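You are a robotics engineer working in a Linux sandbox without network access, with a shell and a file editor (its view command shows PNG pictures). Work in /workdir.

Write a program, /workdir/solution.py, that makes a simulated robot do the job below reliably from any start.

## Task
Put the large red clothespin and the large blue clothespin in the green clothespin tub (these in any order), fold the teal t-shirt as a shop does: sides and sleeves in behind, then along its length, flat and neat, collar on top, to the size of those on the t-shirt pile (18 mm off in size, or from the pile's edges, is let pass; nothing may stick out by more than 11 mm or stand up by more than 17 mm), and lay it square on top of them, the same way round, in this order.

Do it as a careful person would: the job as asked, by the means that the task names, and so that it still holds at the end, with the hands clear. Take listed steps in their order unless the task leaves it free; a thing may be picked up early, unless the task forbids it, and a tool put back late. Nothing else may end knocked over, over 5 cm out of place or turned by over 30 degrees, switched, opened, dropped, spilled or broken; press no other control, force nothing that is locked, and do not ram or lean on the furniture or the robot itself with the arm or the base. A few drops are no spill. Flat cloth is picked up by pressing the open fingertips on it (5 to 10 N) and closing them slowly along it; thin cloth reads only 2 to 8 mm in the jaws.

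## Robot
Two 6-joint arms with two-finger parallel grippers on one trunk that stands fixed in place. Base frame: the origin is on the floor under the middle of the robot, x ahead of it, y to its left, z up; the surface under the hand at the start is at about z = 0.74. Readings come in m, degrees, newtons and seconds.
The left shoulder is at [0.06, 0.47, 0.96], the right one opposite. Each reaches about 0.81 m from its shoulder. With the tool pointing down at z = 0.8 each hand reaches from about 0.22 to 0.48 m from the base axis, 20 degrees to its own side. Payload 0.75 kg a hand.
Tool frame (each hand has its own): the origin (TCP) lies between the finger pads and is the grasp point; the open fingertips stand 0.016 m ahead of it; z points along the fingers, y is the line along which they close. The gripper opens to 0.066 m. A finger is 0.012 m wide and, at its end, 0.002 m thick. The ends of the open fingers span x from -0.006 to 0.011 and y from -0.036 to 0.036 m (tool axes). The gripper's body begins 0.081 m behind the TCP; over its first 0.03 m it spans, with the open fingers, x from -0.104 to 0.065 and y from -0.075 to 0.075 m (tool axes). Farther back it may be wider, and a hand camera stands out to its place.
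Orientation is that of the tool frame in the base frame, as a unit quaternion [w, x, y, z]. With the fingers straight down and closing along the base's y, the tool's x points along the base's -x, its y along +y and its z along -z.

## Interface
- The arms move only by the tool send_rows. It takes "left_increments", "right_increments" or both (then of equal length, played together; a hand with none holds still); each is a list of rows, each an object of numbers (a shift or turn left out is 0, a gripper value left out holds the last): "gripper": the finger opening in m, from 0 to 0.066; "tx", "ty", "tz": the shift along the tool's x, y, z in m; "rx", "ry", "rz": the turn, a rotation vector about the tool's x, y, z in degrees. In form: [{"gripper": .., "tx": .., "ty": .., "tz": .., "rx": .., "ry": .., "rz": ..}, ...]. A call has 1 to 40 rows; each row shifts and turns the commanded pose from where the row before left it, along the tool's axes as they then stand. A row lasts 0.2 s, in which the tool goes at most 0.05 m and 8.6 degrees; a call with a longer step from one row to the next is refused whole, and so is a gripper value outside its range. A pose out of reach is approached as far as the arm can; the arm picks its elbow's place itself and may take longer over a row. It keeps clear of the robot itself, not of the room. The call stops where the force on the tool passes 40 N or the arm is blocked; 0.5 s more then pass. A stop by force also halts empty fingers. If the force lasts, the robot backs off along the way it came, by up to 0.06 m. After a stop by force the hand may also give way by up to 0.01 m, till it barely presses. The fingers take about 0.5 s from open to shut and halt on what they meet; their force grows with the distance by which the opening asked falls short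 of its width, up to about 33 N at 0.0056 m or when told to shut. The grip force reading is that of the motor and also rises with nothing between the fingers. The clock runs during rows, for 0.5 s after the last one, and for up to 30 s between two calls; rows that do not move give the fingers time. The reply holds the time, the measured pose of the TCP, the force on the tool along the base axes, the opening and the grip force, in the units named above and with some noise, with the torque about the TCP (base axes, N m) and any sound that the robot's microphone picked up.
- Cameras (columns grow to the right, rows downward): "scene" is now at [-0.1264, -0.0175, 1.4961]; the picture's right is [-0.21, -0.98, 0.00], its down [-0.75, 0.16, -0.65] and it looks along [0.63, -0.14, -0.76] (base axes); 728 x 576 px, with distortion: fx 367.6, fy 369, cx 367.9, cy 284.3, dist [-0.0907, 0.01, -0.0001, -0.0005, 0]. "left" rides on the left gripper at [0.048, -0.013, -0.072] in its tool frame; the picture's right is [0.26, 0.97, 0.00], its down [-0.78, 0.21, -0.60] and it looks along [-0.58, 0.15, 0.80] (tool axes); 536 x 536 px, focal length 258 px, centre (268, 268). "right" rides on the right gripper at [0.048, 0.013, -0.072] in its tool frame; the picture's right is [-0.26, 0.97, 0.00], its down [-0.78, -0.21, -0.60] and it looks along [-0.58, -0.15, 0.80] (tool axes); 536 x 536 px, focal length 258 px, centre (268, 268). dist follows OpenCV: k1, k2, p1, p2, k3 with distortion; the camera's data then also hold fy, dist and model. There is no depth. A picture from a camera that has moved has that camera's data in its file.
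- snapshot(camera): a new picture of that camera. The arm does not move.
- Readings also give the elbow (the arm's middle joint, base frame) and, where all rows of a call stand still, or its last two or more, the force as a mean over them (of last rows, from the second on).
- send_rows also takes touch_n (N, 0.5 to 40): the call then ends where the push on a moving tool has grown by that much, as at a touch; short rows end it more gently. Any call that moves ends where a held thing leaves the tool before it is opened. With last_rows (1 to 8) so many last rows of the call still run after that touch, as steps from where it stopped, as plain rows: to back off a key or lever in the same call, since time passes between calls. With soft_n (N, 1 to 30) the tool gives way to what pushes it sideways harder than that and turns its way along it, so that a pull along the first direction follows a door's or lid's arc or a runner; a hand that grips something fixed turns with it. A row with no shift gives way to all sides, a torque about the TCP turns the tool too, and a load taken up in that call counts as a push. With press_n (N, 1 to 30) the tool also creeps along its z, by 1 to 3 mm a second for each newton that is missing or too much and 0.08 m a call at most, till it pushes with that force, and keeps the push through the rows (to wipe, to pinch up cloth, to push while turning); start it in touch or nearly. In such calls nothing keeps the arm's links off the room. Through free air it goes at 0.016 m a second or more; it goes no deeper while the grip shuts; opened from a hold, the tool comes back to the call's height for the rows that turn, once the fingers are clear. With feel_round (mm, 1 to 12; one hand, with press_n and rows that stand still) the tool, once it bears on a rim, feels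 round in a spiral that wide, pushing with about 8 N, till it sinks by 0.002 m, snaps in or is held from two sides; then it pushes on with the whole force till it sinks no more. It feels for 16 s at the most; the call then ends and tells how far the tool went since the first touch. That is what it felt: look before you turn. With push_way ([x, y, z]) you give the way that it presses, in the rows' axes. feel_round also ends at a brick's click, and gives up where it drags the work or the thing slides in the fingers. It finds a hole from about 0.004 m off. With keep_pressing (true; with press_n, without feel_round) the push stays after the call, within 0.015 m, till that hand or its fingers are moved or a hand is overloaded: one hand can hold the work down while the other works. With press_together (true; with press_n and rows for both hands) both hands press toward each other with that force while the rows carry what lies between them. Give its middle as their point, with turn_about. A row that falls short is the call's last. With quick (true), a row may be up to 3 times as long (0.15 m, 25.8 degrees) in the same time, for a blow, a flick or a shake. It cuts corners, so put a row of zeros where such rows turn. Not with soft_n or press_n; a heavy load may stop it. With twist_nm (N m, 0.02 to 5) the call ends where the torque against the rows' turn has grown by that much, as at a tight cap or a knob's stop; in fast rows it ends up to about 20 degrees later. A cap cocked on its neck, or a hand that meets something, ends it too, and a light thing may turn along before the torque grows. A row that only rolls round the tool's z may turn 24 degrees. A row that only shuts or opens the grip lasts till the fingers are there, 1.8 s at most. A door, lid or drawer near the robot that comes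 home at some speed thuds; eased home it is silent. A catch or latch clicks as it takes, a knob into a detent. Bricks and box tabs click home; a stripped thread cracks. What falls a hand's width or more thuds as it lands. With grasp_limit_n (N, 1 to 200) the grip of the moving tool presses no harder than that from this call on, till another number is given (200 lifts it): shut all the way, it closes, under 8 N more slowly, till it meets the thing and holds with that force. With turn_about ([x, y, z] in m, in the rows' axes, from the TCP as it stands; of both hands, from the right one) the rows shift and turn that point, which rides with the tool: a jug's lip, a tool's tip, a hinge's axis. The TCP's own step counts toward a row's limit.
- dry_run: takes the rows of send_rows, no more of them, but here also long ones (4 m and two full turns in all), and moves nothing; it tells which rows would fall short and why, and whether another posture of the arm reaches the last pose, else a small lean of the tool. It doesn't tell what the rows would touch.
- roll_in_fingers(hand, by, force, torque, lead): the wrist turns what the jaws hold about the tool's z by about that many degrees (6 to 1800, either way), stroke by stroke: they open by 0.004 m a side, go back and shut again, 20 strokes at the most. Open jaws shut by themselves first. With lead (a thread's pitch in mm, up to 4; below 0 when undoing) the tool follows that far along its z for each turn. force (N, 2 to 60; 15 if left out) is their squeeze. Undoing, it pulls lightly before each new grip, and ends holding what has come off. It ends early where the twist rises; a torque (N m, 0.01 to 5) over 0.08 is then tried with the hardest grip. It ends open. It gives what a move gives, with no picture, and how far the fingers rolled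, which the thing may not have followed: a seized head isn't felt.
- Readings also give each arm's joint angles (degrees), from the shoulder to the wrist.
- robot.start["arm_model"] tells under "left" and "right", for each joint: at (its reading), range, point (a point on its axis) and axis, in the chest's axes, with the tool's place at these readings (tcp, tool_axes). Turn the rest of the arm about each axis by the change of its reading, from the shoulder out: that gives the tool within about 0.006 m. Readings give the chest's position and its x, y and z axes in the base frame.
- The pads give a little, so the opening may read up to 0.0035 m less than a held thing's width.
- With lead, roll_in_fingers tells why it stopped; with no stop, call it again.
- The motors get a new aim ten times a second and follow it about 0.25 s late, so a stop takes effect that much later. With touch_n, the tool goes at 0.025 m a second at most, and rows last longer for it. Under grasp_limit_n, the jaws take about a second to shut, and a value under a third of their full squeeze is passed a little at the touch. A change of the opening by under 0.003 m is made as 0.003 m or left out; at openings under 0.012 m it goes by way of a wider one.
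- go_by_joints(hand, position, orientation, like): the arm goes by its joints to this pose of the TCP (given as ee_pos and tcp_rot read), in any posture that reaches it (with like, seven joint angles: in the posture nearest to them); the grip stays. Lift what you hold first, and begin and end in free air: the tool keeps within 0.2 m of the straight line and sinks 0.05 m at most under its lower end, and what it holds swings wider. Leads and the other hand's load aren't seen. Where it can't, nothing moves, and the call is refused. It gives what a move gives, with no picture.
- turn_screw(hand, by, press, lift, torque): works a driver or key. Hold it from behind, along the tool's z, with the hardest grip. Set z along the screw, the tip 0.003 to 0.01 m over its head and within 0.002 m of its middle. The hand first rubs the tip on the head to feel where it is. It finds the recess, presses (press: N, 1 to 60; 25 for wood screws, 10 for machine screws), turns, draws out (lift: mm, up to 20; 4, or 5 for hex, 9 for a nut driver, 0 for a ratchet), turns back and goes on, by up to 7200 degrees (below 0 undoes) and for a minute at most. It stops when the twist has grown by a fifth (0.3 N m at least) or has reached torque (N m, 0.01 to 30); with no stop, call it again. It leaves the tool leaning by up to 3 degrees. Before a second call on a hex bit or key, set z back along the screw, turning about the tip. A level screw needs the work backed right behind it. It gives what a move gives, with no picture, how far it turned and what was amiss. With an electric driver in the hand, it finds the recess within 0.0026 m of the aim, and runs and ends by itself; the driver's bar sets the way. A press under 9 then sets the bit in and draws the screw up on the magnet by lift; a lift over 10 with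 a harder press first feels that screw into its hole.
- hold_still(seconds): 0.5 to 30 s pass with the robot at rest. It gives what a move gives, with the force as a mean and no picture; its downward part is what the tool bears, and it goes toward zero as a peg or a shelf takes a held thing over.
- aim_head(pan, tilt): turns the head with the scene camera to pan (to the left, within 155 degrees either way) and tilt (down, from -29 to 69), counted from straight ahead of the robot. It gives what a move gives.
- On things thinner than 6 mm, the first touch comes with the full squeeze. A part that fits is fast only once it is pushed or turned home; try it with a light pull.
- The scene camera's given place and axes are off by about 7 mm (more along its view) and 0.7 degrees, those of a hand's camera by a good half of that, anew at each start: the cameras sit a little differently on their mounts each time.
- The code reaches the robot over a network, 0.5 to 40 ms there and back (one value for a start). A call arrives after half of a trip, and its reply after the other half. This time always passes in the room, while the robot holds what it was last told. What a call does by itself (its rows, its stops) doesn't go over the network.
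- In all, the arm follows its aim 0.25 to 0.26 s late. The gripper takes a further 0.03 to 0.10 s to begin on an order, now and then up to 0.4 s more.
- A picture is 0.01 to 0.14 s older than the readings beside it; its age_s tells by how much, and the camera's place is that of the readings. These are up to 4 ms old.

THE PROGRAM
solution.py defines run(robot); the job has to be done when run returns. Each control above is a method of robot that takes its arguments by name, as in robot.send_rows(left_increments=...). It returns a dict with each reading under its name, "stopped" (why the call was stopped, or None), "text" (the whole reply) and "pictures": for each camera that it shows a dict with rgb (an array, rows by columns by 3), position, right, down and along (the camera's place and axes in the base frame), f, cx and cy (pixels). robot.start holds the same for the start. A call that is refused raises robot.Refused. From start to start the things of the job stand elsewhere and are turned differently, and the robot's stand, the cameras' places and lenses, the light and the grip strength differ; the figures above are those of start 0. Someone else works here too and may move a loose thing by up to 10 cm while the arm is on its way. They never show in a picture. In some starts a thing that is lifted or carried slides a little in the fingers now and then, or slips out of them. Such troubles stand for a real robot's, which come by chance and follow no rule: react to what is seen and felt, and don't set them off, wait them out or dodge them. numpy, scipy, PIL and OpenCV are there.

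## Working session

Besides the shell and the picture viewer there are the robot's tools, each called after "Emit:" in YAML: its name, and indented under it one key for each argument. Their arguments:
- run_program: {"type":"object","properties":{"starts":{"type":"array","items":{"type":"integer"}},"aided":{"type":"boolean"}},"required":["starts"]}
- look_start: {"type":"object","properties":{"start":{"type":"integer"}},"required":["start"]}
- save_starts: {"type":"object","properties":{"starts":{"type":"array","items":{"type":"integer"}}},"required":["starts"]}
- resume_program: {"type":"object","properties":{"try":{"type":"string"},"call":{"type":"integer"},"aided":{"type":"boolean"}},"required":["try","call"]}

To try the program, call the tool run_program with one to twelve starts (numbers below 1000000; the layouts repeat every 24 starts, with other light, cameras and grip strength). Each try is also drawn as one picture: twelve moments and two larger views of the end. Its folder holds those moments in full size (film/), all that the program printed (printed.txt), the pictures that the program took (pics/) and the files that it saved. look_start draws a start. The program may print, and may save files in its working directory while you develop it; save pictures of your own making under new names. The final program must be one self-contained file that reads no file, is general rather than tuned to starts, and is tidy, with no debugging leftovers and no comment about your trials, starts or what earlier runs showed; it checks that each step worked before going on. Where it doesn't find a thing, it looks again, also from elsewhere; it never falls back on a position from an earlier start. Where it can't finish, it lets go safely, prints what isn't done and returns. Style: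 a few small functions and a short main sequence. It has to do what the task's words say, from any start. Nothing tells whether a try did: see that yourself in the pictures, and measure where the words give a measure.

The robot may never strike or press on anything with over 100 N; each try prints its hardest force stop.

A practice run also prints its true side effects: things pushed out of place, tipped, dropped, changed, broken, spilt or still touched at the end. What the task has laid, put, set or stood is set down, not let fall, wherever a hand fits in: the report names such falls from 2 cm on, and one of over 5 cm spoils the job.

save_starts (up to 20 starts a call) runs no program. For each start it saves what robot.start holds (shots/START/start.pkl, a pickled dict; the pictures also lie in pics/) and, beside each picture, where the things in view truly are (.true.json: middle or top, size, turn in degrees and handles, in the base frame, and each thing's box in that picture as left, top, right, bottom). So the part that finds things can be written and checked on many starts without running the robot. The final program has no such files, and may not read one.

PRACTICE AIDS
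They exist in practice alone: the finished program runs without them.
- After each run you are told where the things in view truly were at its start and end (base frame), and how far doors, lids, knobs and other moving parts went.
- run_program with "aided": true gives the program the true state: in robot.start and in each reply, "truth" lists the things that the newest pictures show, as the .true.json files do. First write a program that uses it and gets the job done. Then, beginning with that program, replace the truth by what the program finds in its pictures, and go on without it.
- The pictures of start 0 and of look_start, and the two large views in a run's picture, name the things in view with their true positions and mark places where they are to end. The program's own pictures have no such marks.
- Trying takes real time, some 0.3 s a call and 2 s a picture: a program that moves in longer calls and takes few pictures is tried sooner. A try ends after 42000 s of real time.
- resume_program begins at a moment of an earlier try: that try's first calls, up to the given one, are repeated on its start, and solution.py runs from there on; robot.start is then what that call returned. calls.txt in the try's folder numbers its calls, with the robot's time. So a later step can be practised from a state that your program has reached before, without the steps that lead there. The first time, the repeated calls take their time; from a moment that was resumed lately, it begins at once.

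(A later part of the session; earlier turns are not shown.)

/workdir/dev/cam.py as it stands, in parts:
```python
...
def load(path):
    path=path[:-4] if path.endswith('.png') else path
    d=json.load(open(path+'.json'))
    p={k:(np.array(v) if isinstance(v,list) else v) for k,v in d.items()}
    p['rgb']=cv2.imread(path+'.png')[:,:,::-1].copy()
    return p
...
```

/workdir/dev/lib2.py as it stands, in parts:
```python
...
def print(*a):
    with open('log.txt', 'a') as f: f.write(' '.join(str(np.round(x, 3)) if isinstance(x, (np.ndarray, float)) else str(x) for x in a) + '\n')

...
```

View /tmp/m1.png

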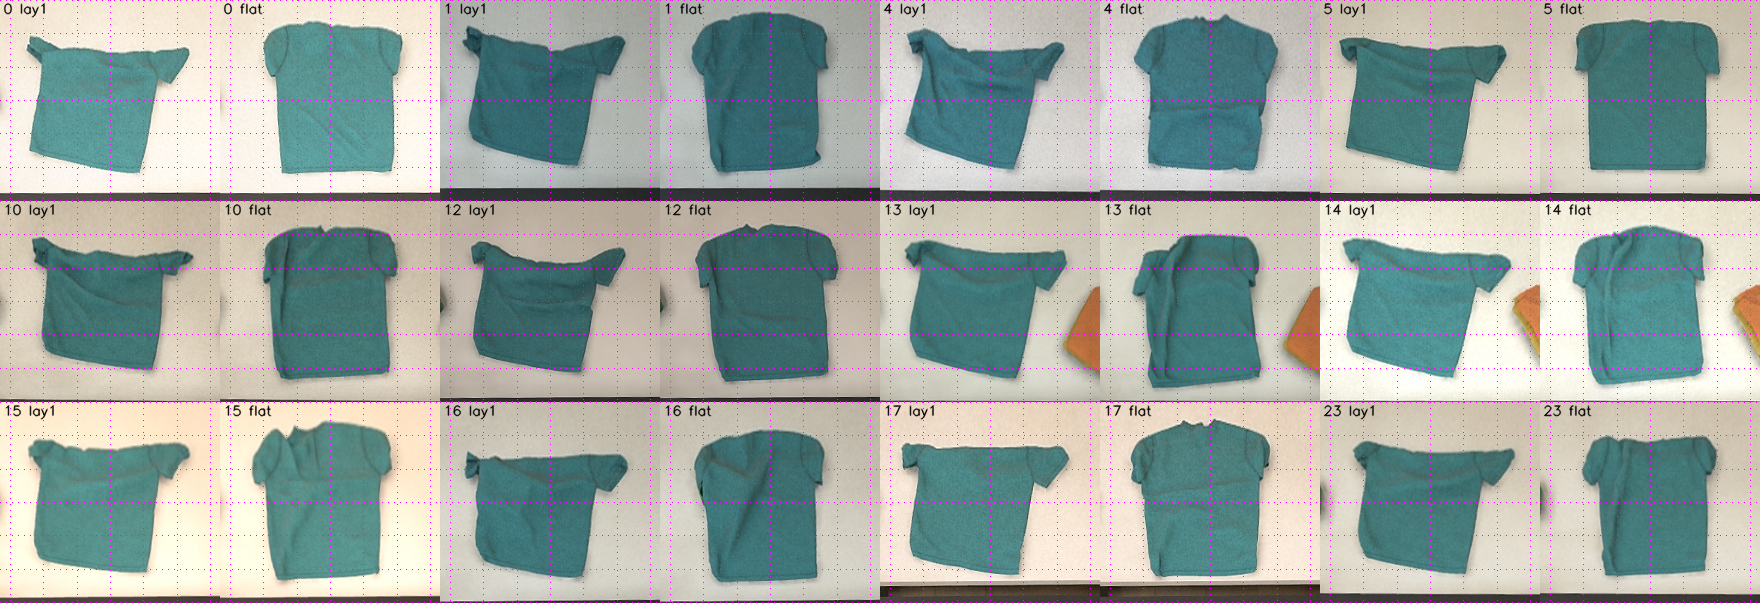

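View /tmp/m.png

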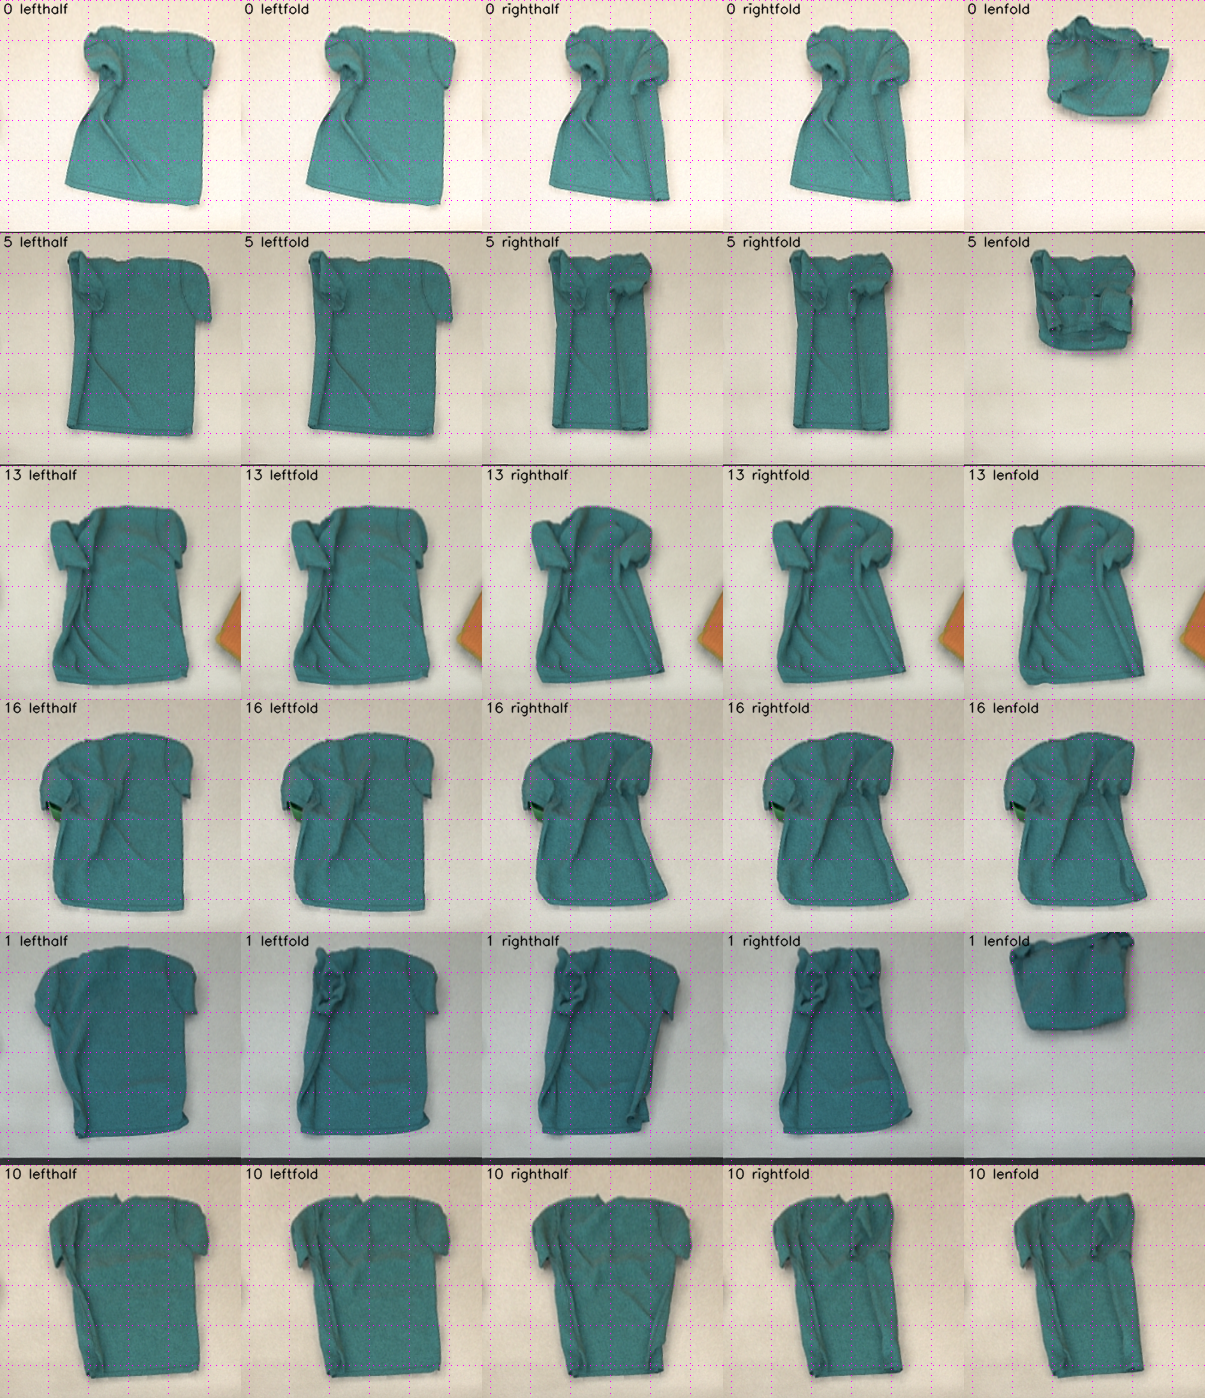

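```bash
cd /workdir; python3 dev/view.py 012 0,5,14,23 @stretch,@hemhang,@lefthold,@lenhold 0.2 0.8 -0.35 0.35 0.0016; cp /tmp/m.png /tmp/m1.png; python3 dev/view.py 012 4,12,15,23,17,14 flat,leftfold,rightfold,lenfold 0.22 0.8 -0.28 0.32 0.0025;  COLS=8 python3 dev/view.py 012 4,12,15,23,17,14 flat,leftfold,rightfold,lenfold 0.22 0.8 -0.28 0.32 0.0027; grep -A1 -h "snap scene flat" runs/012_*/log.txt | cut -c1-200
```

```text
#32 snap scene flat own=[[0.284, -0.167, 0.742], [0.276, 0.152, 0.748], [0.618, 0.193, 0.741], [0.616, -0.187, 0.741]] neck=[0.687, 0.004, 0.746] open=0.84 top=0.775 {}
frame [ 0.287 -0.021  0.   ] 1.779 0.17 0.449
--
#32 snap scene flat own=[[0.309, -0.154, 0.743], [0.286, 0.146, 0.743], [0.593, 0.189, 0.741], [0.625, -0.136, 0.741]] neck=[0.702, 0.048, 0.743] open=0.8 top=0.786 {}
frame [0.292 0.018 0.   ] 1.709 0.163 0.471
--
#32 snap scene flat own=[[0.299, -0.166, 0.746], [0.297, 0.155, 0.745], [0.606, 0.191, 0.741], [0.637, -0.155, 0.741]] neck=[0.683, 0.008, 0.745] open=0.82 top=0.777 {}
frame [ 0.274 -0.01   0.   ] 4.875 0.171 0.453
--
#32 snap scene flat own=[[0.291, -0.163, 0.746], [0.288, 0.15, 0.744], [0.609, 0.208, 0.741], [0.631, -0.152, 0.741]] neck=[0.727, 0.035, 0.745] open=0.88 top=0.776 {}
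frame [ 0.265 -0.013  0.   ] 6.924 0.17 0.47
--
#32 snap scene flat own=[[0.289, -0.149, 0.742], [0.274, 0.159, 0.742], [0.583, 0.166, 0.741], [0.61, -0.146, 0.741]] neck=[0.68, 0.064, 0.742] open=0.76 top=0.787 {}
frame [0.254 0.012 0.   ] 5.367 0.16 0.445
--
#36 snap scene flat own=[[0.298, -0.15, 0.743], [0.286, 0.145, 0.741], [0.605, 0.191, 0.741], [0.627, -0.145, 0.741]] neck=[0.719, 0.054, 0.744] open=0.82 top=0.777 {}
frame [0.264 0.007 0.   ] 5.49 0.167 0.459
--
#32 snap scene flat own=[[0.286, -0.129, 0.742], [0.283, 0.15, 0.744], [0.613, 0.184, 0.745], [0.637, -0.14, 0.741]] neck=[0.716, 0.053, 0.743] open=0.82 top=0.773 {}
frame [0.277 0.014 0.   ] 2.15 0.164 0.461
--
#32 snap scene flat own=[[0.288, -0.143, 0.742], [0.308, 0.162, 0.743], [0.6, 0.198, 0.746], [0.624, -0.14, 0.741]] neck=[0.728, 0.046, 0.745] open=0.82 top=0.793 {}
frame [0.266 0.019 0.   ] 2.589 0.16 0.448
--
#32 snap scene flat own=[[0.293, -0.13, 0.742], [0.299, 0.149, 0.742], [0.606, 0.199, 0.741], [0.611, -0.182, 0.741]] neck=[0.734, 0.021, 0.748] open=0.86 top=0.775 {}
frame [0.28  0.021 0.   ] 1.433 0.164 0.463
--
#32 snap scene flat own=[[0.291, -0.136, 0.742], [0.298, 0.138, 0.742], [0.608, 0.173, 0.746], [0.596, -0.168, 0.741]] neck=[0.665, 0.032, 0.742] open=0.73 top=0.783 {}
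frame [ 0.286 -0.013  0.   ] 0.698 0.156 0.41
--
#32 snap scene flat own=[[0.294, -0.13, 0.743], [0.301, 0.17, 0.742], [0.61, 0.19, 0.741], [0.593, -0.176, 0.741]] neck=[0.732, -0.01, 0.742] open=0.84 top=0.771 {}
frame [0.295 0.025 0.   ] -4.282 0.165 0.463
--
#32 snap scene flat own=[[0.292, -0.17, 0.744], [0.292, 0.171, 0.742], [0.636, 0.205, 0.741], [0.632, -0.172, 0.741]] neck=[0.682, -0.005, 0.744] open=0.85 top=0.775 {}
frame [0.293 0.008 0.   ] 0.412 0.175 0.447
```

View /tmp/m1.png

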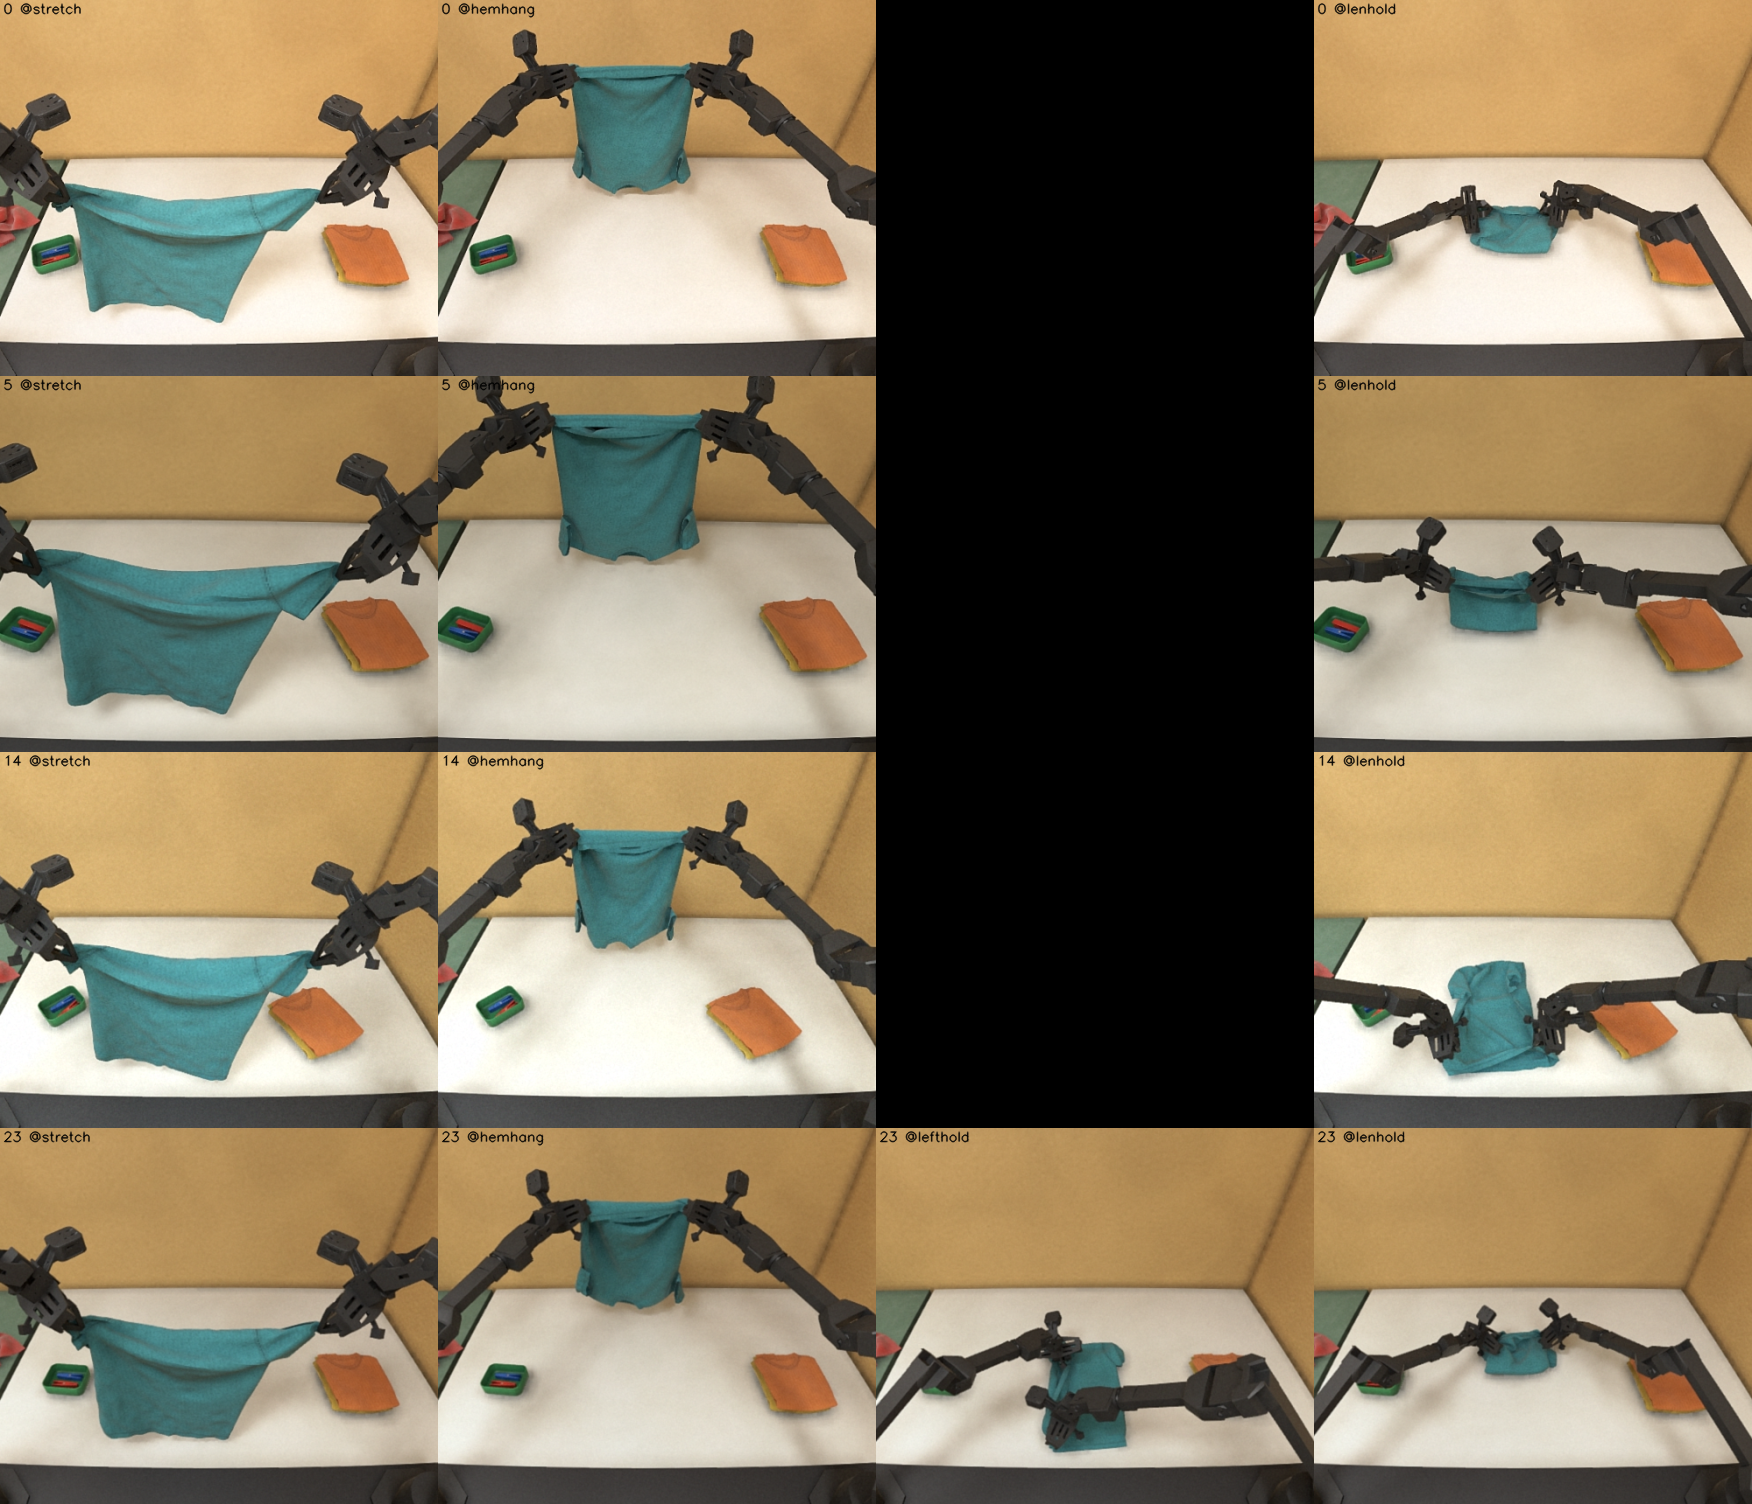

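View /tmp/m.png

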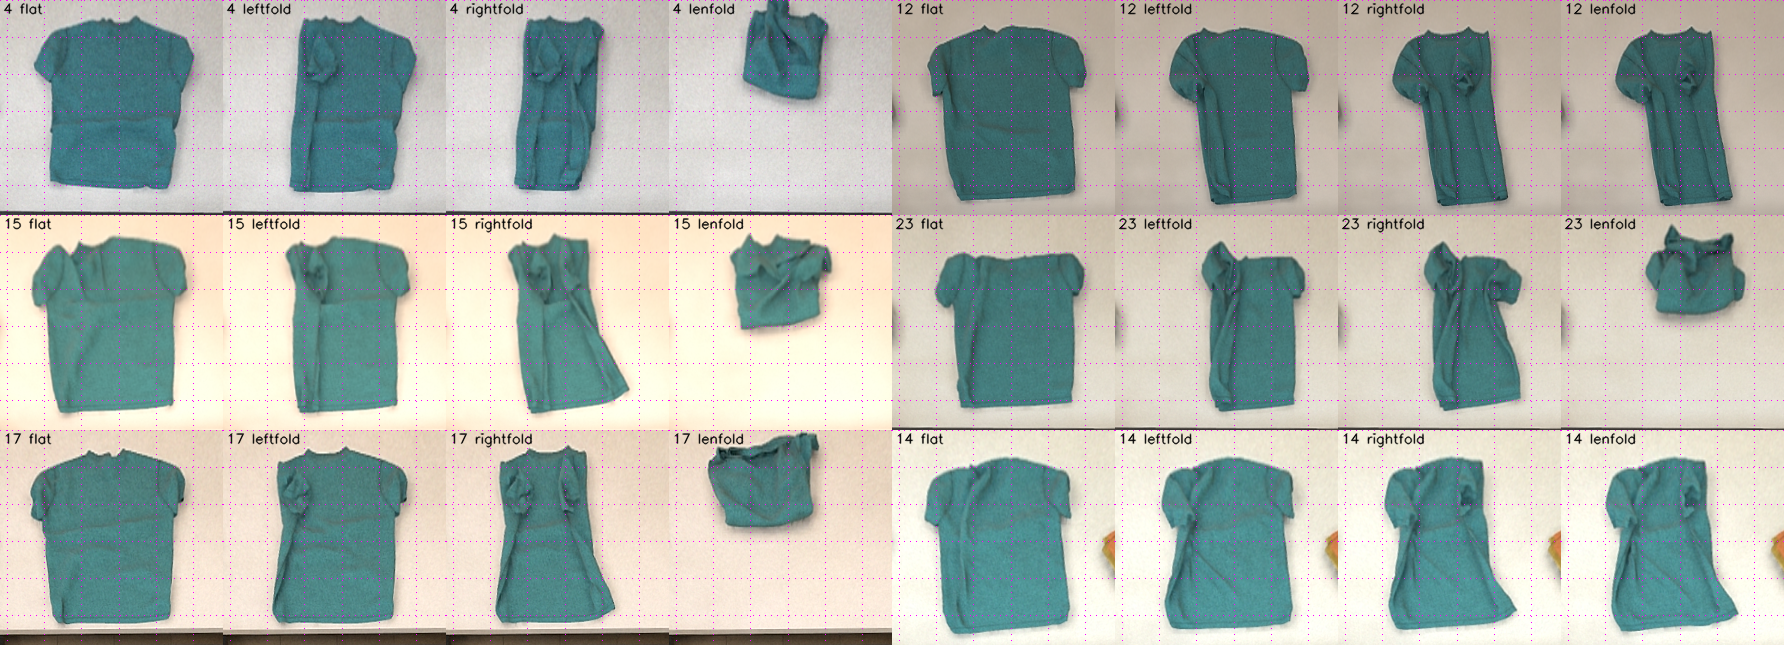

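```bash
cd /workdir; python3 dev/view.py 012 5,4,23 @grabr,@carry,@over,@laid,@endr 0.2 0.8 -0.33 0.33 0.0018; grep -h -A12 "^pack" runs/012_start{5,23,15,17}/log.txt | cut -c1-150; grep -h "hemhang" runs/012_start{0,5,14}/log.txt | cut -c1-200
```

```text
pack [0.499 0.015 0.   ] 3.683 0.113 0.253
#64 t=147.2 r=911 r [0.517 0.014 0.786] [93 18 19] err=[ 5 -1 -2] F=[-12.1, -11.8, 2.4] w=0.0596
   !! stops so far: 1, the hardest at 40 N
#65 t=148.9 r=930 r [0.525 0.022 0.766] [94 18 20] err=[4 4 6] F=[-12.5, -11.5, 4.9] w=0.0064
   !! stops so far: 1, the hardest at 40 N
#66 snap right grabr
#67 t=149.7 r=940 r [0.529 0.021 0.775] [94 17 16] err=[ 109  271 -285] F=[-13.4, -13.3, 2.0] w=0.0064
   !! right hand out of reach, approached as far as the arm can: row 1 (row 1: joint 2 at its end (1 is at the shoulder); short by 0.006 m and 1.0 deg
#68 snap scene carry own=[[0.533, -0.019, 0.787], [0.544, 0.064, 0.774], [0.639, 0.11, 0.77], [0.62, -0.049, 0.753]] neck=[0.683, -0.003, 0.745] open=
#69 t=156.2 r=1012 r [ 0.628 -0.457  1.037] [-82  18   2] err=[-5 -6 -8] F=[-14.6, -1.1, -4.9] w=0.0051
   !! stops so far: 1, the hardest at 40 N
#70 snap scene over own=[[0.555, -0.463, 0.868], [0.601, -0.448, 0.933], [0.629, -0.536, 0.78], [0.665, -0.358, 0.741]] neck=[0.563, -0.495, 0.795] op
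#71 t=160.8 r=1055 r [ 0.391 -0.486  0.81 ] [-81  21   4] err=[5 5 0] F=[8.0, 0.6, 1.9] w=0.0051
--
pack [ 0.534 -0.057  0.   ] 24.816 0.113 0.247
#54 t=119.7 r=926 r [ 0.563 -0.039  0.775] [115  45  21] err=[-1  4  6] F=[-8.5, -6.8, 6.5] w=0.0612
#55 snap right scoop
#56 t=121.1 r=942 r [ 0.559 -0.054  0.758] [115  45  20] err=[11 -4  1] F=[6.2, 5.2, -0.8] w=0.0041
#57 snap right grabr
#58 t=122.7 r=958 r [ 0.581 -0.038  0.83 ] [114  22   9] err=[ 161  212 -230] F=[-13.0, -10.9, 0.8] w=0.0041
   !! right hand out of reach, approached as far as the arm can: row 4 (row 4: the arm is stretched; short by 0.02 m and 6.0 degrees)
#59 snap scene carry own=[[0.736, -0.115, 0.76], [0.706, 0.044, 0.761], [0.624, 0.024, 0.761], [0.573, -0.15, 0.742]] neck=[0.659, 0.044, 0.741] open=
#60 t=129.8 r=1024 r [ 0.628 -0.513  1.045] [-90  19   0] err=[-1 -3  0] F=[0.3, -1.0, 2.6] w=0.0038
#61 snap scene over own=[[0.562, -0.455, 0.859], [0.6, -0.537, 0.787], [0.638, -0.545, 0.742], [0.675, -0.431, 0.873]] neck=[0.66, -0.528, 0.835] open
#62 t=133.8 r=1058 r [ 0.439 -0.506  0.849] [-90  36   2] err=[60  4 39] F=[7.7, 0.2, -2.9] w=0.0038
   !! right hand out of reach, approached as far as the arm can: row 16 (row 16: the arm can't take that pose from this posture; short by 0.013 m and 
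#63 snap scene laid own=[[0.534, -0.454, 0.783], [0.588, -0.538, 0.789], [0.632, -0.548, 0.741], [0.598, -0.408, 0.783]] neck=[0.627, -0.516, 0.779] o
--
pack [0.493 0.031 0.   ] -1.593 0.108 0.233
#54 t=127.7 r=877 r [0.491 0.041 0.773] [90 48  0] err=[-35  11   4] F=[-12.2, -12.8, 8.5] w=0.06
   !! right hand out of reach, approached as far as the arm can: row 21 (row 21: joint 2 at its end (1 is at the shoulder); short by 0.007 m and 0.0 d
#55 snap right scoop
#56 t=128.8 r=885 r [0.513 0.023 0.765] [88 48 -1] err=[ 4 -7  8] F=[1.5, 3.4, 2.6] w=0.03
   !! right hand out of reach, approached as far as the arm can: row 2 (row 2: joint 2 at its end (1 is at the shoulder); short by 0.006 m and 0.0 deg
#57 snap right grabr
#58 t=129.8 r=898 r [0.521 0.016 0.777] [88 40 -2] err=[ 101  266 -283] F=[-8.5, -13.3, 2.3] w=0.03
   !! right hand out of reach, approached as far as the arm can: row 2 (row 2: joint 2 at its end (1 is at the shoulder); short by 0.023 m and 8.0 deg
#59 snap scene carry own=[[0.639, -0.114, 0.742], [0.695, 0.096, 0.779], [0.613, 0.083, 0.751], [0.646, -0.022, 0.749]] neck=[0.714, 0.058, 0.742] ope
#60 t=135.9 r=919 r [ 0.529 -0.452  1.042] [-73   0   1] err=[-1 -5 -3] F=[-12.4, -0.6, -4.9] w=0.03
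#61 snap scene over own=[[0.639, -0.114, 0.742], [0.695, 0.095, 0.779], [0.613, 0.083, 0.751], [0.646, -0.022, 0.749]] neck=[0.714, 0.058, 0.742] open
#62 t=140.6 r=923 r [ 0.297 -0.513  0.81 ] [-73  14   5] err=[7 4 0] F=[1.7, 0.0, 3.4] w=0.03
--
pack [0.533 0.043 0.   ] 12.073 0.12 0.23
#64 t=145.0 r=912 r [ 0.376 -0.375  0.962] [24 13  7] err=[-190 -425  193] F=[-0.5, -0.5, 3.0] w=0.0387
   !! right hand out of reach, approached as far as the arm can: row 4 (row 4: joint 4 at its end (1 is at the shoulder); short by 0.022 m and 4.0 deg
#65 snap right scoop
#66 t=146.6 r=914 r [ 0.39  -0.343  0.943] [31 15  9] err=[-159 -390  186] F=[-2.5, -1.2, 1.9] w=0.0496
   !! right hand out of reach, approached as far as the arm can: row 2 (row 2: joint 4 at its end (1 is at the shoulder); short by 0.043 m and 8.0 deg
#67 snap right grabr
#68 t=148.4 r=915 r [ 0.413 -0.338  0.9  ] [71 11  7] err=[  -7  -88 -161] F=[-7.5, -1.4, 0.1] w=0.0496
   !! right hand out of reach, approached as far as the arm can: row 6 (row 6: joint 4 at its end (1 is at the shoulder); short by 0.004 m and 4.0 deg
#69 snap scene carry own=[[0.758, -0.089, 0.747], [0.695, 0.159, 0.766], [0.613, 0.109, 0.762], [0.621, -0.052, 0.754]] neck=[0.742, 0.035, 0.742] ope
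#70 t=150.8 r=918 r [ 0.446 -0.406  0.964] [10  7  5] err=[-137  112  -81] F=[-6.5, -0.4, -2.2] w=0.0496
   !! right hand out of reach, approached as far as the arm can: row 9 (row 9: joint 4, 6 at its end (1 is at the shoulder); short by 0.011 m and 8.0 
#71 snap scene over own=[[0.758, -0.089, 0.747], [0.695, 0.159, 0.766], [0.613, 0.109, 0.762], [0.621, -0.052, 0.754]] neck=[0.742, 0.035, 0.742] open
#29 snap scene hemhang own=[[0.696, -0.14, 1.213], [0.694, 0.139, 1.208], [0.738, 0.174, 0.863], [0.714, -0.168, 0.851]] neck=[0.771, 0.001, 0.794] open=0.18 top=1.232 {}
#29 snap scene hemhang own=[[0.702, -0.147, 1.2], [0.706, 0.154, 1.201], [0.711, 0.177, 0.837], [0.718, -0.163, 0.857]] neck=[0.779, -0.018, 0.786] open=0.2 top=1.229 {}
#33 snap scene hemhang own=[[0.701, -0.135, 1.203], [0.709, 0.123, 1.204], [0.733, 0.179, 0.88], [0.727, -0.145, 0.851]] neck=[0.78, 0.055, 0.81] open=0.19 top=1.229 {}
```

View /tmp/m.png

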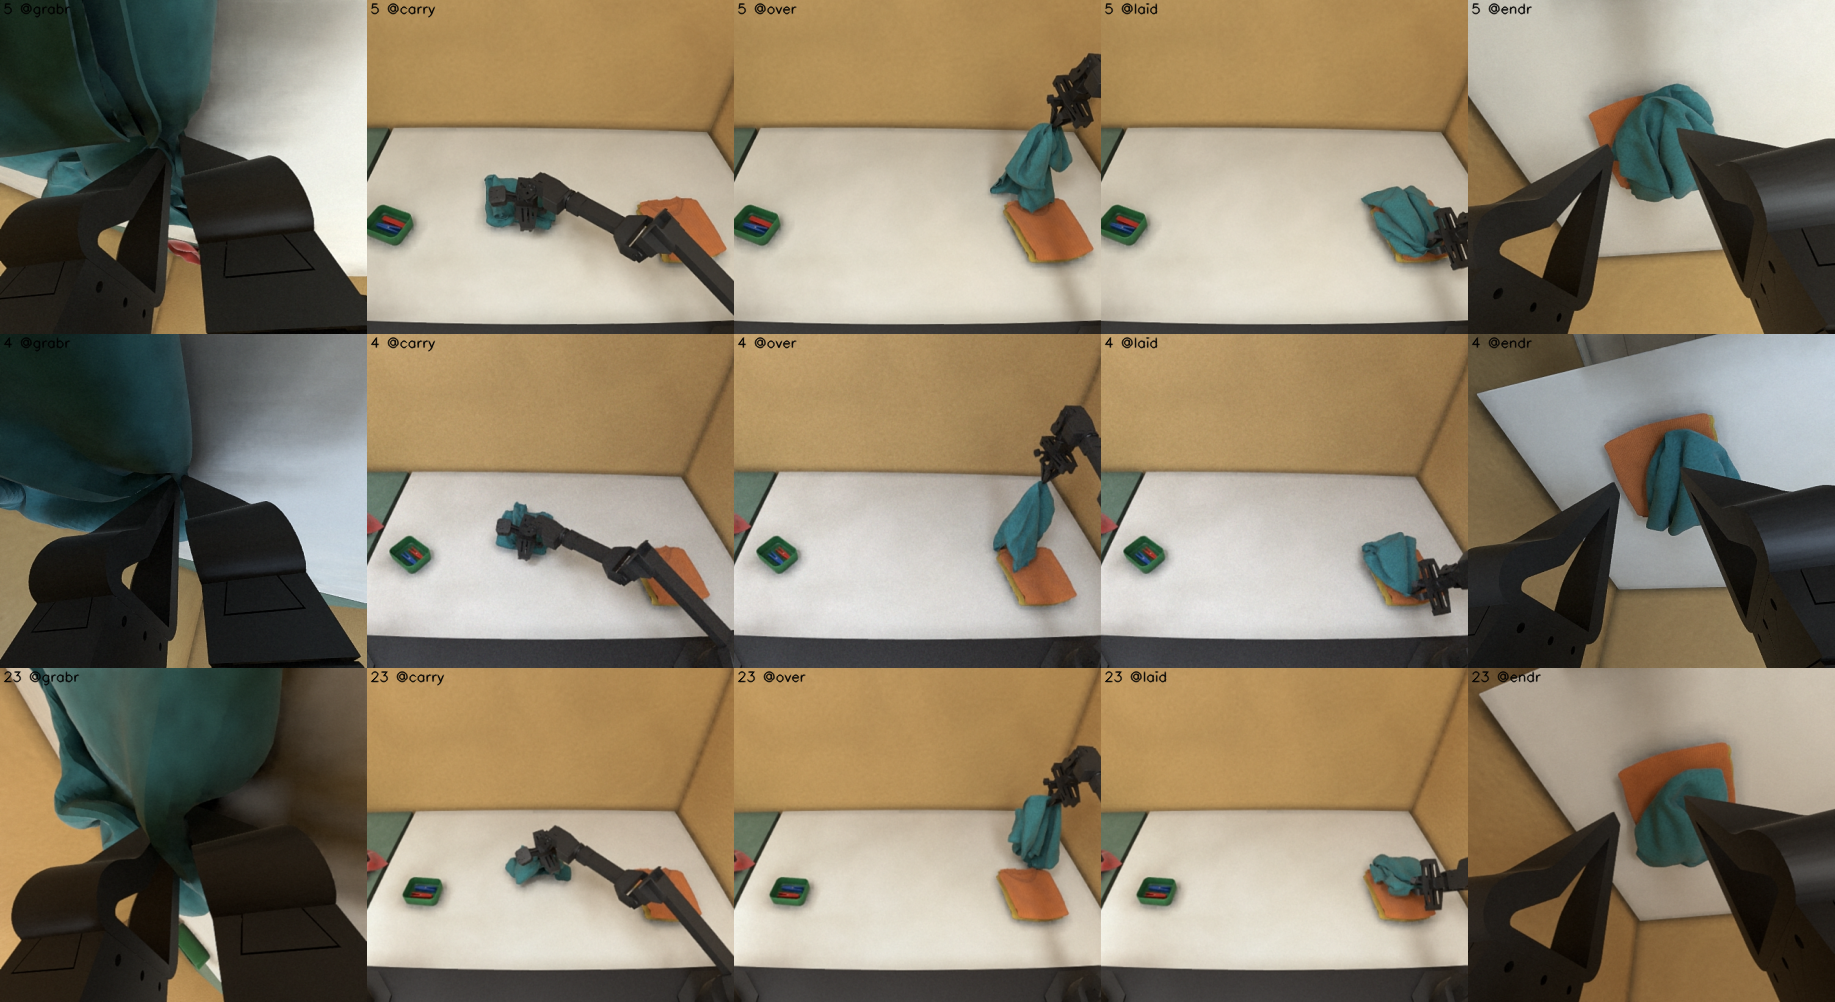

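```bash
cd /workdir; python3 - <<'E'
import pickle,json
s=pickle.load(open('shots/0/start.pkl','rb'))
for j in s['arm_model']['left']['joints']: print(j)
print({k:v for k,v in s['arm_model']['left'].items() if k!='joints'})
for j in s['arm_model']['right']['joints']: print(j['range'],j['axis'])
E
grep -h -B1 "stopped in row\|robot's body\|posture" runs/012_start{0,5,13,16,10,12}/log.txt | grep -v "^--" | cut -c1-170 | sed 's/out of reach, approached as far as the arm can//' | head -50
```

```text
#52 t=112.6 r=785 r [ 0.319 -0.19   0.756] [2 0 0] err=[  1 -18  12] F=[1.4, 2.7, 3.7] w=0.0148
   !! stops so far: 1, the hardest at 48 N | stopped in row 5 (right hand): the force on the tool passed its limit at 48 N (the readings are from after the stop); the com
#40 t=100.0 r=669 l [0.319 0.175 0.756] [1 1 0] err=[ 3 15 12] F=[4.1, -5.0, -0.3] w=0.0108
   !! stops so far: 1, the hardest at 40 N | stopped in row 6 (left hand): the force on the tool passed its limit at 40 N (the readings are from after the stop); the comm
#59 t=138.9 r=878 r [ 0.543 -0.072  0.912] [45 45 34] err=[-192   -1  135] F=[-5.0, -5.8, 5.2] w=0.0035
   !! right hand : row 13 (row 13: the arm can't take that pose from this posture; short by 0.008 m and 1.0 degrees) | stops
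#40 t=96.9 r=656 l [0.268 0.176 0.757] [6 1 1] err=[ 7 24 13] F=[-1.3, -0.7, -2.1] w=0.0216
   !! stops so far: 1, the hardest at 58 N | stopped in row 5 (left hand): the force on the tool passed its limit at 58 N (the readings are from after the stop); the comm
#52 t=119.0 r=764 r [ 0.294 -0.146  0.756] [5 0 0] err=[  2 -22  12] F=[-0.7, -1.1, 3.2] w=0.0237
   !! stops so far: 2, the hardest at 58 N | stopped in row 5 (right hand): the force on the tool passed its limit at 45 N (the readings are from after the stop); the com
#64 t=144.3 r=835 r [0.247 0.023 0.855] [94 49  4] err=[-42  -5  86] F=[0.2, -11.5, 12.4] w=0.059
   !! right hand : row 15 (row 15: the arm would meet the robot's body; short by 0.006 m and 0.0 degrees) | stops so far: 2,
#66 t=145.6 r=836 r [0.245 0.024 0.848] [94 49  4] err=[-28  -3  91] F=[1.6, -4.7, 6.3] w=0.0443
   !! right hand : row 1 (row 1: the arm would meet the robot's body; short by 0.025 m and 0.0 degrees) | stops so far: 2, t
#34 t=75.8 r=598 l [0.558 0.187 0.794] [ 2  4 -3] err=[18 -1 50] F=[8.3, -5.3, 1.1] w=0.013
   !! stops so far: 1, the hardest at 40 N | stopped in row 6 (left hand): the force on the tool passed its limit at 40 N (the readings are from after the stop); the comm
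#40 t=86.5 r=665 l [0.287 0.176 0.755] [3 1 0] err=[ 6 20 11] F=[1.8, -3.1, -0.2] w=0.0186
   !! stops so far: 2, the hardest at 45 N | stopped in row 6 (left hand): the force on the tool passed its limit at 45 N (the readings are from after the stop); the comm
#52 t=108.8 r=778 r [ 0.296 -0.14   0.755] [ 2 -1 -1] err=[ -4 -20  11] F=[3.0, 2.4, 3.8] w=0.0197
   !! stops so far: 3, the hardest at 45 N | stopped in row 5 (right hand): the force on the tool passed its limit at 44 N (the readings are from after the stop); the com
#58 t=119.1 r=802 r [ 0.312 -0.091  0.761] [52 16 21] err=[ 6  2 14] F=[1.3, 2.2, -1.7] w=0.0229
   !! stops so far: 4, the hardest at 60 N | stopped in row 4 (left hand): the force on the tool passed its limit at 60 N (the readings are from after the stop); the comm
#64 t=134.7 r=846 r [ 0.296 -0.07   0.785] [145  29  39] err=[-25 -45  16] F=[-2.0, -5.3, 3.7] w=0.0586
   !! right hand : row 25 (row 25: the arm would meet the robot's body; short by 0.016 m and 0.0 degrees) | stops so far: 4,
#66 t=135.9 r=853 r [ 0.297 -0.068  0.786] [145  29  39] err=[-14 -30  29] F=[-2.4, -5.9, 3.5] w=0.0447
   !! right hand : row 1 (row 1: the arm would meet the robot's body; short by 0.011 m and 0.0 degrees) | stops so far: 4, t
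#68 t=136.9 r=856 r [ 0.298 -0.061  0.795] [145  22  31] err=[-122  189 -265] F=[-1.7, 0.1, -4.4] w=0.0447
   !! right hand : row 2 (row 2: the arm can't take that pose from this posture; short by 0.016 m and 6.0 degrees) | stops s
#58 t=127.2 r=804 r [ 0.297 -0.111  0.758] [54 15 21] err=[-5  2 11] F=[-2.0, 0.0, 1.2] w=0.0143
   !! stops so far: 1, the hardest at 42 N | stopped in row 5 (left hand): the force on the tool passed its limit at 42 N (the readings are from after the stop); the comm
#59 t=130.6 r=823 r [ 0.512 -0.086  0.916] [53 40 35] err=[-209  -34  138] F=[-8.5, -3.9, 2.6] w=0.0139
   !! right hand : row 13 (row 13: the arm can't take that pose from this posture; short by 0.02 m and 3.0 degrees) | stops 
#73 t=156.3 r=985 r [ 0.245 -0.5    0.819] [-72   5   3] err=[ 20  10 -16] F=[4.9, 0.1, -3.8] w=0.0405
   !! right hand : row 3 (row 3: the arm would meet the robot's body; short by 0.018 m and 0.0 degrees) | stops so far: 1, t
#47 t=104.7 r=773 r [ 0.285 -0.124  0.785] [56 14 21] err=[ 4 -1  6] F=[0.4, -2.4, 3.4] w=0.0432
   !! left hand : row 14 (row 14: the arm would meet the robot's body; short by 0.006 m and 0.0 degrees)
#48 t=105.5 r=777 r [ 0.284 -0.123  0.767] [56 14 21] err=[ 3  0 20] F=[-0.4, -3.2, 3.0] w=0.0432
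   !! left hand : row 1 (row 1: the arm would meet the robot's body; short by 0.019 m and 0.0 degrees)
#63 t=136.8 r=979 r [ 0.254 -0.485  0.82 ] [-83   9   2] err=[ 17   5 -15] F=[5.4, 2.0, -3.2] w=0.04
   !! right hand : row 3 (row 3: the arm would meet the robot's body; short by 0.015 m and 0.0 degrees)Traceback (most recent call last):
  File "<stdin>", line 3, in <module>
KeyError: 'joints'
```

```bash
cd /workdir; python3 - <<'E'
import pickle,json
s=pickle.load(open('shots/0/start.pkl','rb'))
m=s['arm_model']['left']
for k,v in m.items(): print(k,v)
m=s['arm_model']['right']
for k in ('range','axis','at'): print(k,m.get(k))
E
sed -n 1,16p runs/012_start16/log.txt | cut -c1-130; grep -h "^#[0-9]* t=" runs/012_start5/log.txt | sed -n 22,44p | cut -c1-120
```

```text
at [59.7, 9.74, 0.0, 71.22, 0.05, 100.23, 59.54]
range [[-175.0, 175.0], [-104.0, 70.0], [0.0, 0.0], [2.0, 178.0], [-175.0, 175.0], [-105.0, 126.0], [-175.0, 175.0]]
point [[0.06, 0.47, -0.0481], [0.06, 0.47, 0.0], [0.06, 0.47, 0.0], [0.1152, 0.3755, 0.2856], [0.2149, 0.2049, 0.317], [0.2647, 0.1197, 0.3327], [0.2635, 0.1215, 0.228]]
axis [[0.0, 0.0, -1.0], [0.8634, 0.5045, 0.0], [0.0, 0.0, 0.0], [0.8634, 0.5045, 0.0], [-0.4982, 0.8527, -0.1571], [0.8635, 0.5043, -0.0009], [0.0113, -0.0176, 0.9998]]
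slides [False, False, False, False, False, False, False]
tcp [0.2625, 0.1232, 0.133]
tool_axes [[-0.9999, 0.0022, 0.0105], [0.0023, 0.9998, 0.0176], [-0.0105, 0.0176, -0.9998]]
range [[-175.0, 175.0], [-104.0, 70.0], [0.0, 0.0], [2.0, 178.0], [-175.0, 175.0], [-105.0, 126.0], [-175.0, 175.0]]
axis [[0.0, 0.0, 1.0], [-0.8652, 0.5015, 0.0], [0.0, 0.0, 0.0], [-0.8652, 0.5015, 0.0], [0.4978, 0.8588, 0.1211], [-0.8652, 0.5015, 0.0], [-0.0099, -0.0171, -0.9998]]
at [59.9, 9.97, 0.0, 73.07, 0.0, 98.09, 59.63]
variant 0 1 1
#2 t=4.1 r=2 l [0.328 0.498 1.001] [ 0  0 -1] err=[-2 -2  1] F=[-0.1, -0.4, 2.7] w=0.0661
#2 t=4.1 r=2 r [ 0.33  -0.498  1.   ] [0 0 1] err=[0 2 0] F=[3.5, -0.1, 2.6] w=0.0661
#3 snap scene start own=[[0.531, -0.161, 0.743], [0.47, -0.171, 0.741], [0.474, 0.015, 0.741], [0.582, -0.176, 0.745]] neck=[0.584
front 0.208
#4 t=6.5 r=5 r [ 0.3   -0.103  1.001] [0 0 0] err=[ 0 -3  1] F=[-4.7, -8.0, -2.5] w=0.0661
#5 snap scene pile own=[[0.531, -0.161, 0.743], [0.47, -0.171, 0.741], [0.474, 0.015, 0.741], [0.582, -0.176, 0.745]] neck=[0.584,
pile [ 0.362 -0.529  0.   ] 5.826 0.225 0.206
#6 t=9.6 r=7 r [ 0.33  -0.499  1.002] [0 0 1] err=[0 1 2] F=[1.0, 1.3, 2.4] w=0.0661
#7 t=13.9 r=10 l [0.309 0.101 0.762] [-55   1  -1] err=[ 3 -2  5] F=[2.6, -1.1, 5.8] w=0.0154
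#8 t=18.0 r=14 l [0.512 0.137 0.833] [-114   -2    1] err=[ -5   1 -17] F=[1.1, -0.7, -3.7] w=0.0284
#9 t=21.5 r=17 l [0.277 0.22  0.761] [-95   0  -1] err=[ 1 -2  4] F=[0.2, 2.2, 5.5] w=0.0151
#10 t=25.4 r=21 l [0.541 0.122 0.832] [-114    3   -3] err=[ -6  -1 -17] F=[1.0, -1.2, -4.1] w=0.0281
#11 t=26.3 r=21 l [0.563 0.111 0.849] [-114    4   -4] err=[-12   1  72] F=[-5.0, 3.6, 2.2] w=0.0351
   !! left hand out of reach, approached as far as the arm can: row 1 (row 1: the arm is stretched; short by 0.011 m and 0.0 degre
#12 t=27.2 r=22 l [0.57  0.109 0.824] [-114    5   -4] err=[  26 -292  -46] F=[0.1, 0.0, 2.5] w=0.0351
#24 t=66.3 r=419 r [ 0.333 -0.498  0.997] [0 0 1] err=[ 3  2 -3] F=[7.2, 0.2, 0.9] w=0.04
#26 t=69.6 r=422 l [0.362 0.231 0.781] [-12   0   0] err=[3 1 5] F=[-1.2, 0.9, 3.3] w=0.0403
#26 t=69.6 r=422 r [ 0.297 -0.079  0.781] [-11   0   0] err=[ 2 -2  5] F=[-4.0, -5.2, 1.6] w=0.04
#27 t=71.3 r=437 l [0.363 0.223 0.757] [-12   2  -1] err=[ 7 -6 13] F=[-4.6, 3.1, 18.3] w=0.0029
#27 t=71.3 r=437 r [ 0.301 -0.068  0.758] [-12   1   2] err=[ 7  6 14] F=[-1.9, -2.6, 13.1] w=0.0051
#28 t=75.8 r=490 l [0.688 0.153 1.215] [ -1  74 -37] err=[-2 -4 -5] F=[-12.4, 6.9, -5.4] w=0.0026
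#28 t=75.8 r=490 r [ 0.689 -0.159  1.215] [ 0 74 38] err=[-1 -2 -5] F=[-14.2, -5.3, -5.9] w=0.0022
#30 t=80.3 r=540 l [0.292 0.16  0.763] [0 0 1] err=[ 3  3 -2] F=[5.9, -5.8, -4.3] w=0.0297
#30 t=80.3 r=540 r [ 0.292 -0.155  0.764] [0 0 0] err=[ 2  1 -1] F=[4.7, 6.0, -4.5] w=0.0304
#31 t=83.1 r=548 l [0.325 0.499 0.996] [ 0 -1  0] err=[-5 -1 -4] F=[-0.3, 0.0, -3.9] w=0.0297
#31 t=83.1 r=548 r [ 0.326 -0.499  0.992] [ 0 -1  1] err=[-4  1 -7] F=[-1.6, 0.6, -3.9] w=0.0304
#33 t=86.2 r=553 l [0.613 0.218 0.777] [-15   9  -2] err=[-2  2  0] F=[-16.2, 8.1, 0.4] w=0.0385
#34 t=88.0 r=576 l [0.625 0.204 0.76 ] [-14  11  -3] err=[ 7  7 14] F=[-13.9, 9.2, 10.2] w=0.0018
#35 t=91.0 r=638 l [0.616 0.046 0.768] [-15  31 -19] err=[ 0  6 -2] F=[-12.9, 11.5, 3.8] w=0.0018
#36 t=92.0 r=654 l [0.612 0.034 0.773] [-15  32 -19] err=[ -5   9 -26] F=[-1.1, -0.2, -4.6] w=0.0297
#37 t=95.5 r=665 l [0.332 0.498 1.   ] [0 0 0] err=[ 2 -2  0] F=[6.8, -0.3, 1.6] w=0.0297
#39 t=98.4 r=668 l [0.318 0.181 0.78 ] [0 0 0] err=[1 3 4] F=[-1.3, 3.3, 2.5] w=0.0396
#40 t=100.0 r=669 l [0.319 0.175 0.756] [1 1 0] err=[ 3 15 12] F=[4.1, -5.0, -0.3] w=0.0108
#41 t=102.2 r=671 l [0.317 0.08  0.766] [0 0 1] err=[0 8 0] F=[-3.7, 8.2, 2.8] w=0.011
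#42 t=103.6 r=677 l [0.315 0.068 0.784] [ 0 -1  2] err=[ -2  10 -12] F=[-0.6, 0.9, -3.7] w=0.0299
#43 t=106.8 r=679 l [0.328 0.499 0.996] [ 0 -1  0] err=[-2 -1 -4] F=[-2.1, -0.9, -5.5] w=0.0299
#43 t=106.8 r=679 r [ 0.33  -0.5    0.999] [0 0 1] err=[ 0  0 -1] F=[2.0, -0.7, 3.6] w=0.0304
#45 t=109.9 r=682 r [ 0.612 -0.197  0.78 ] [15 10  4] err=[1 2 2] F=[3.3, 1.1, 2.3] w=0.0403
```

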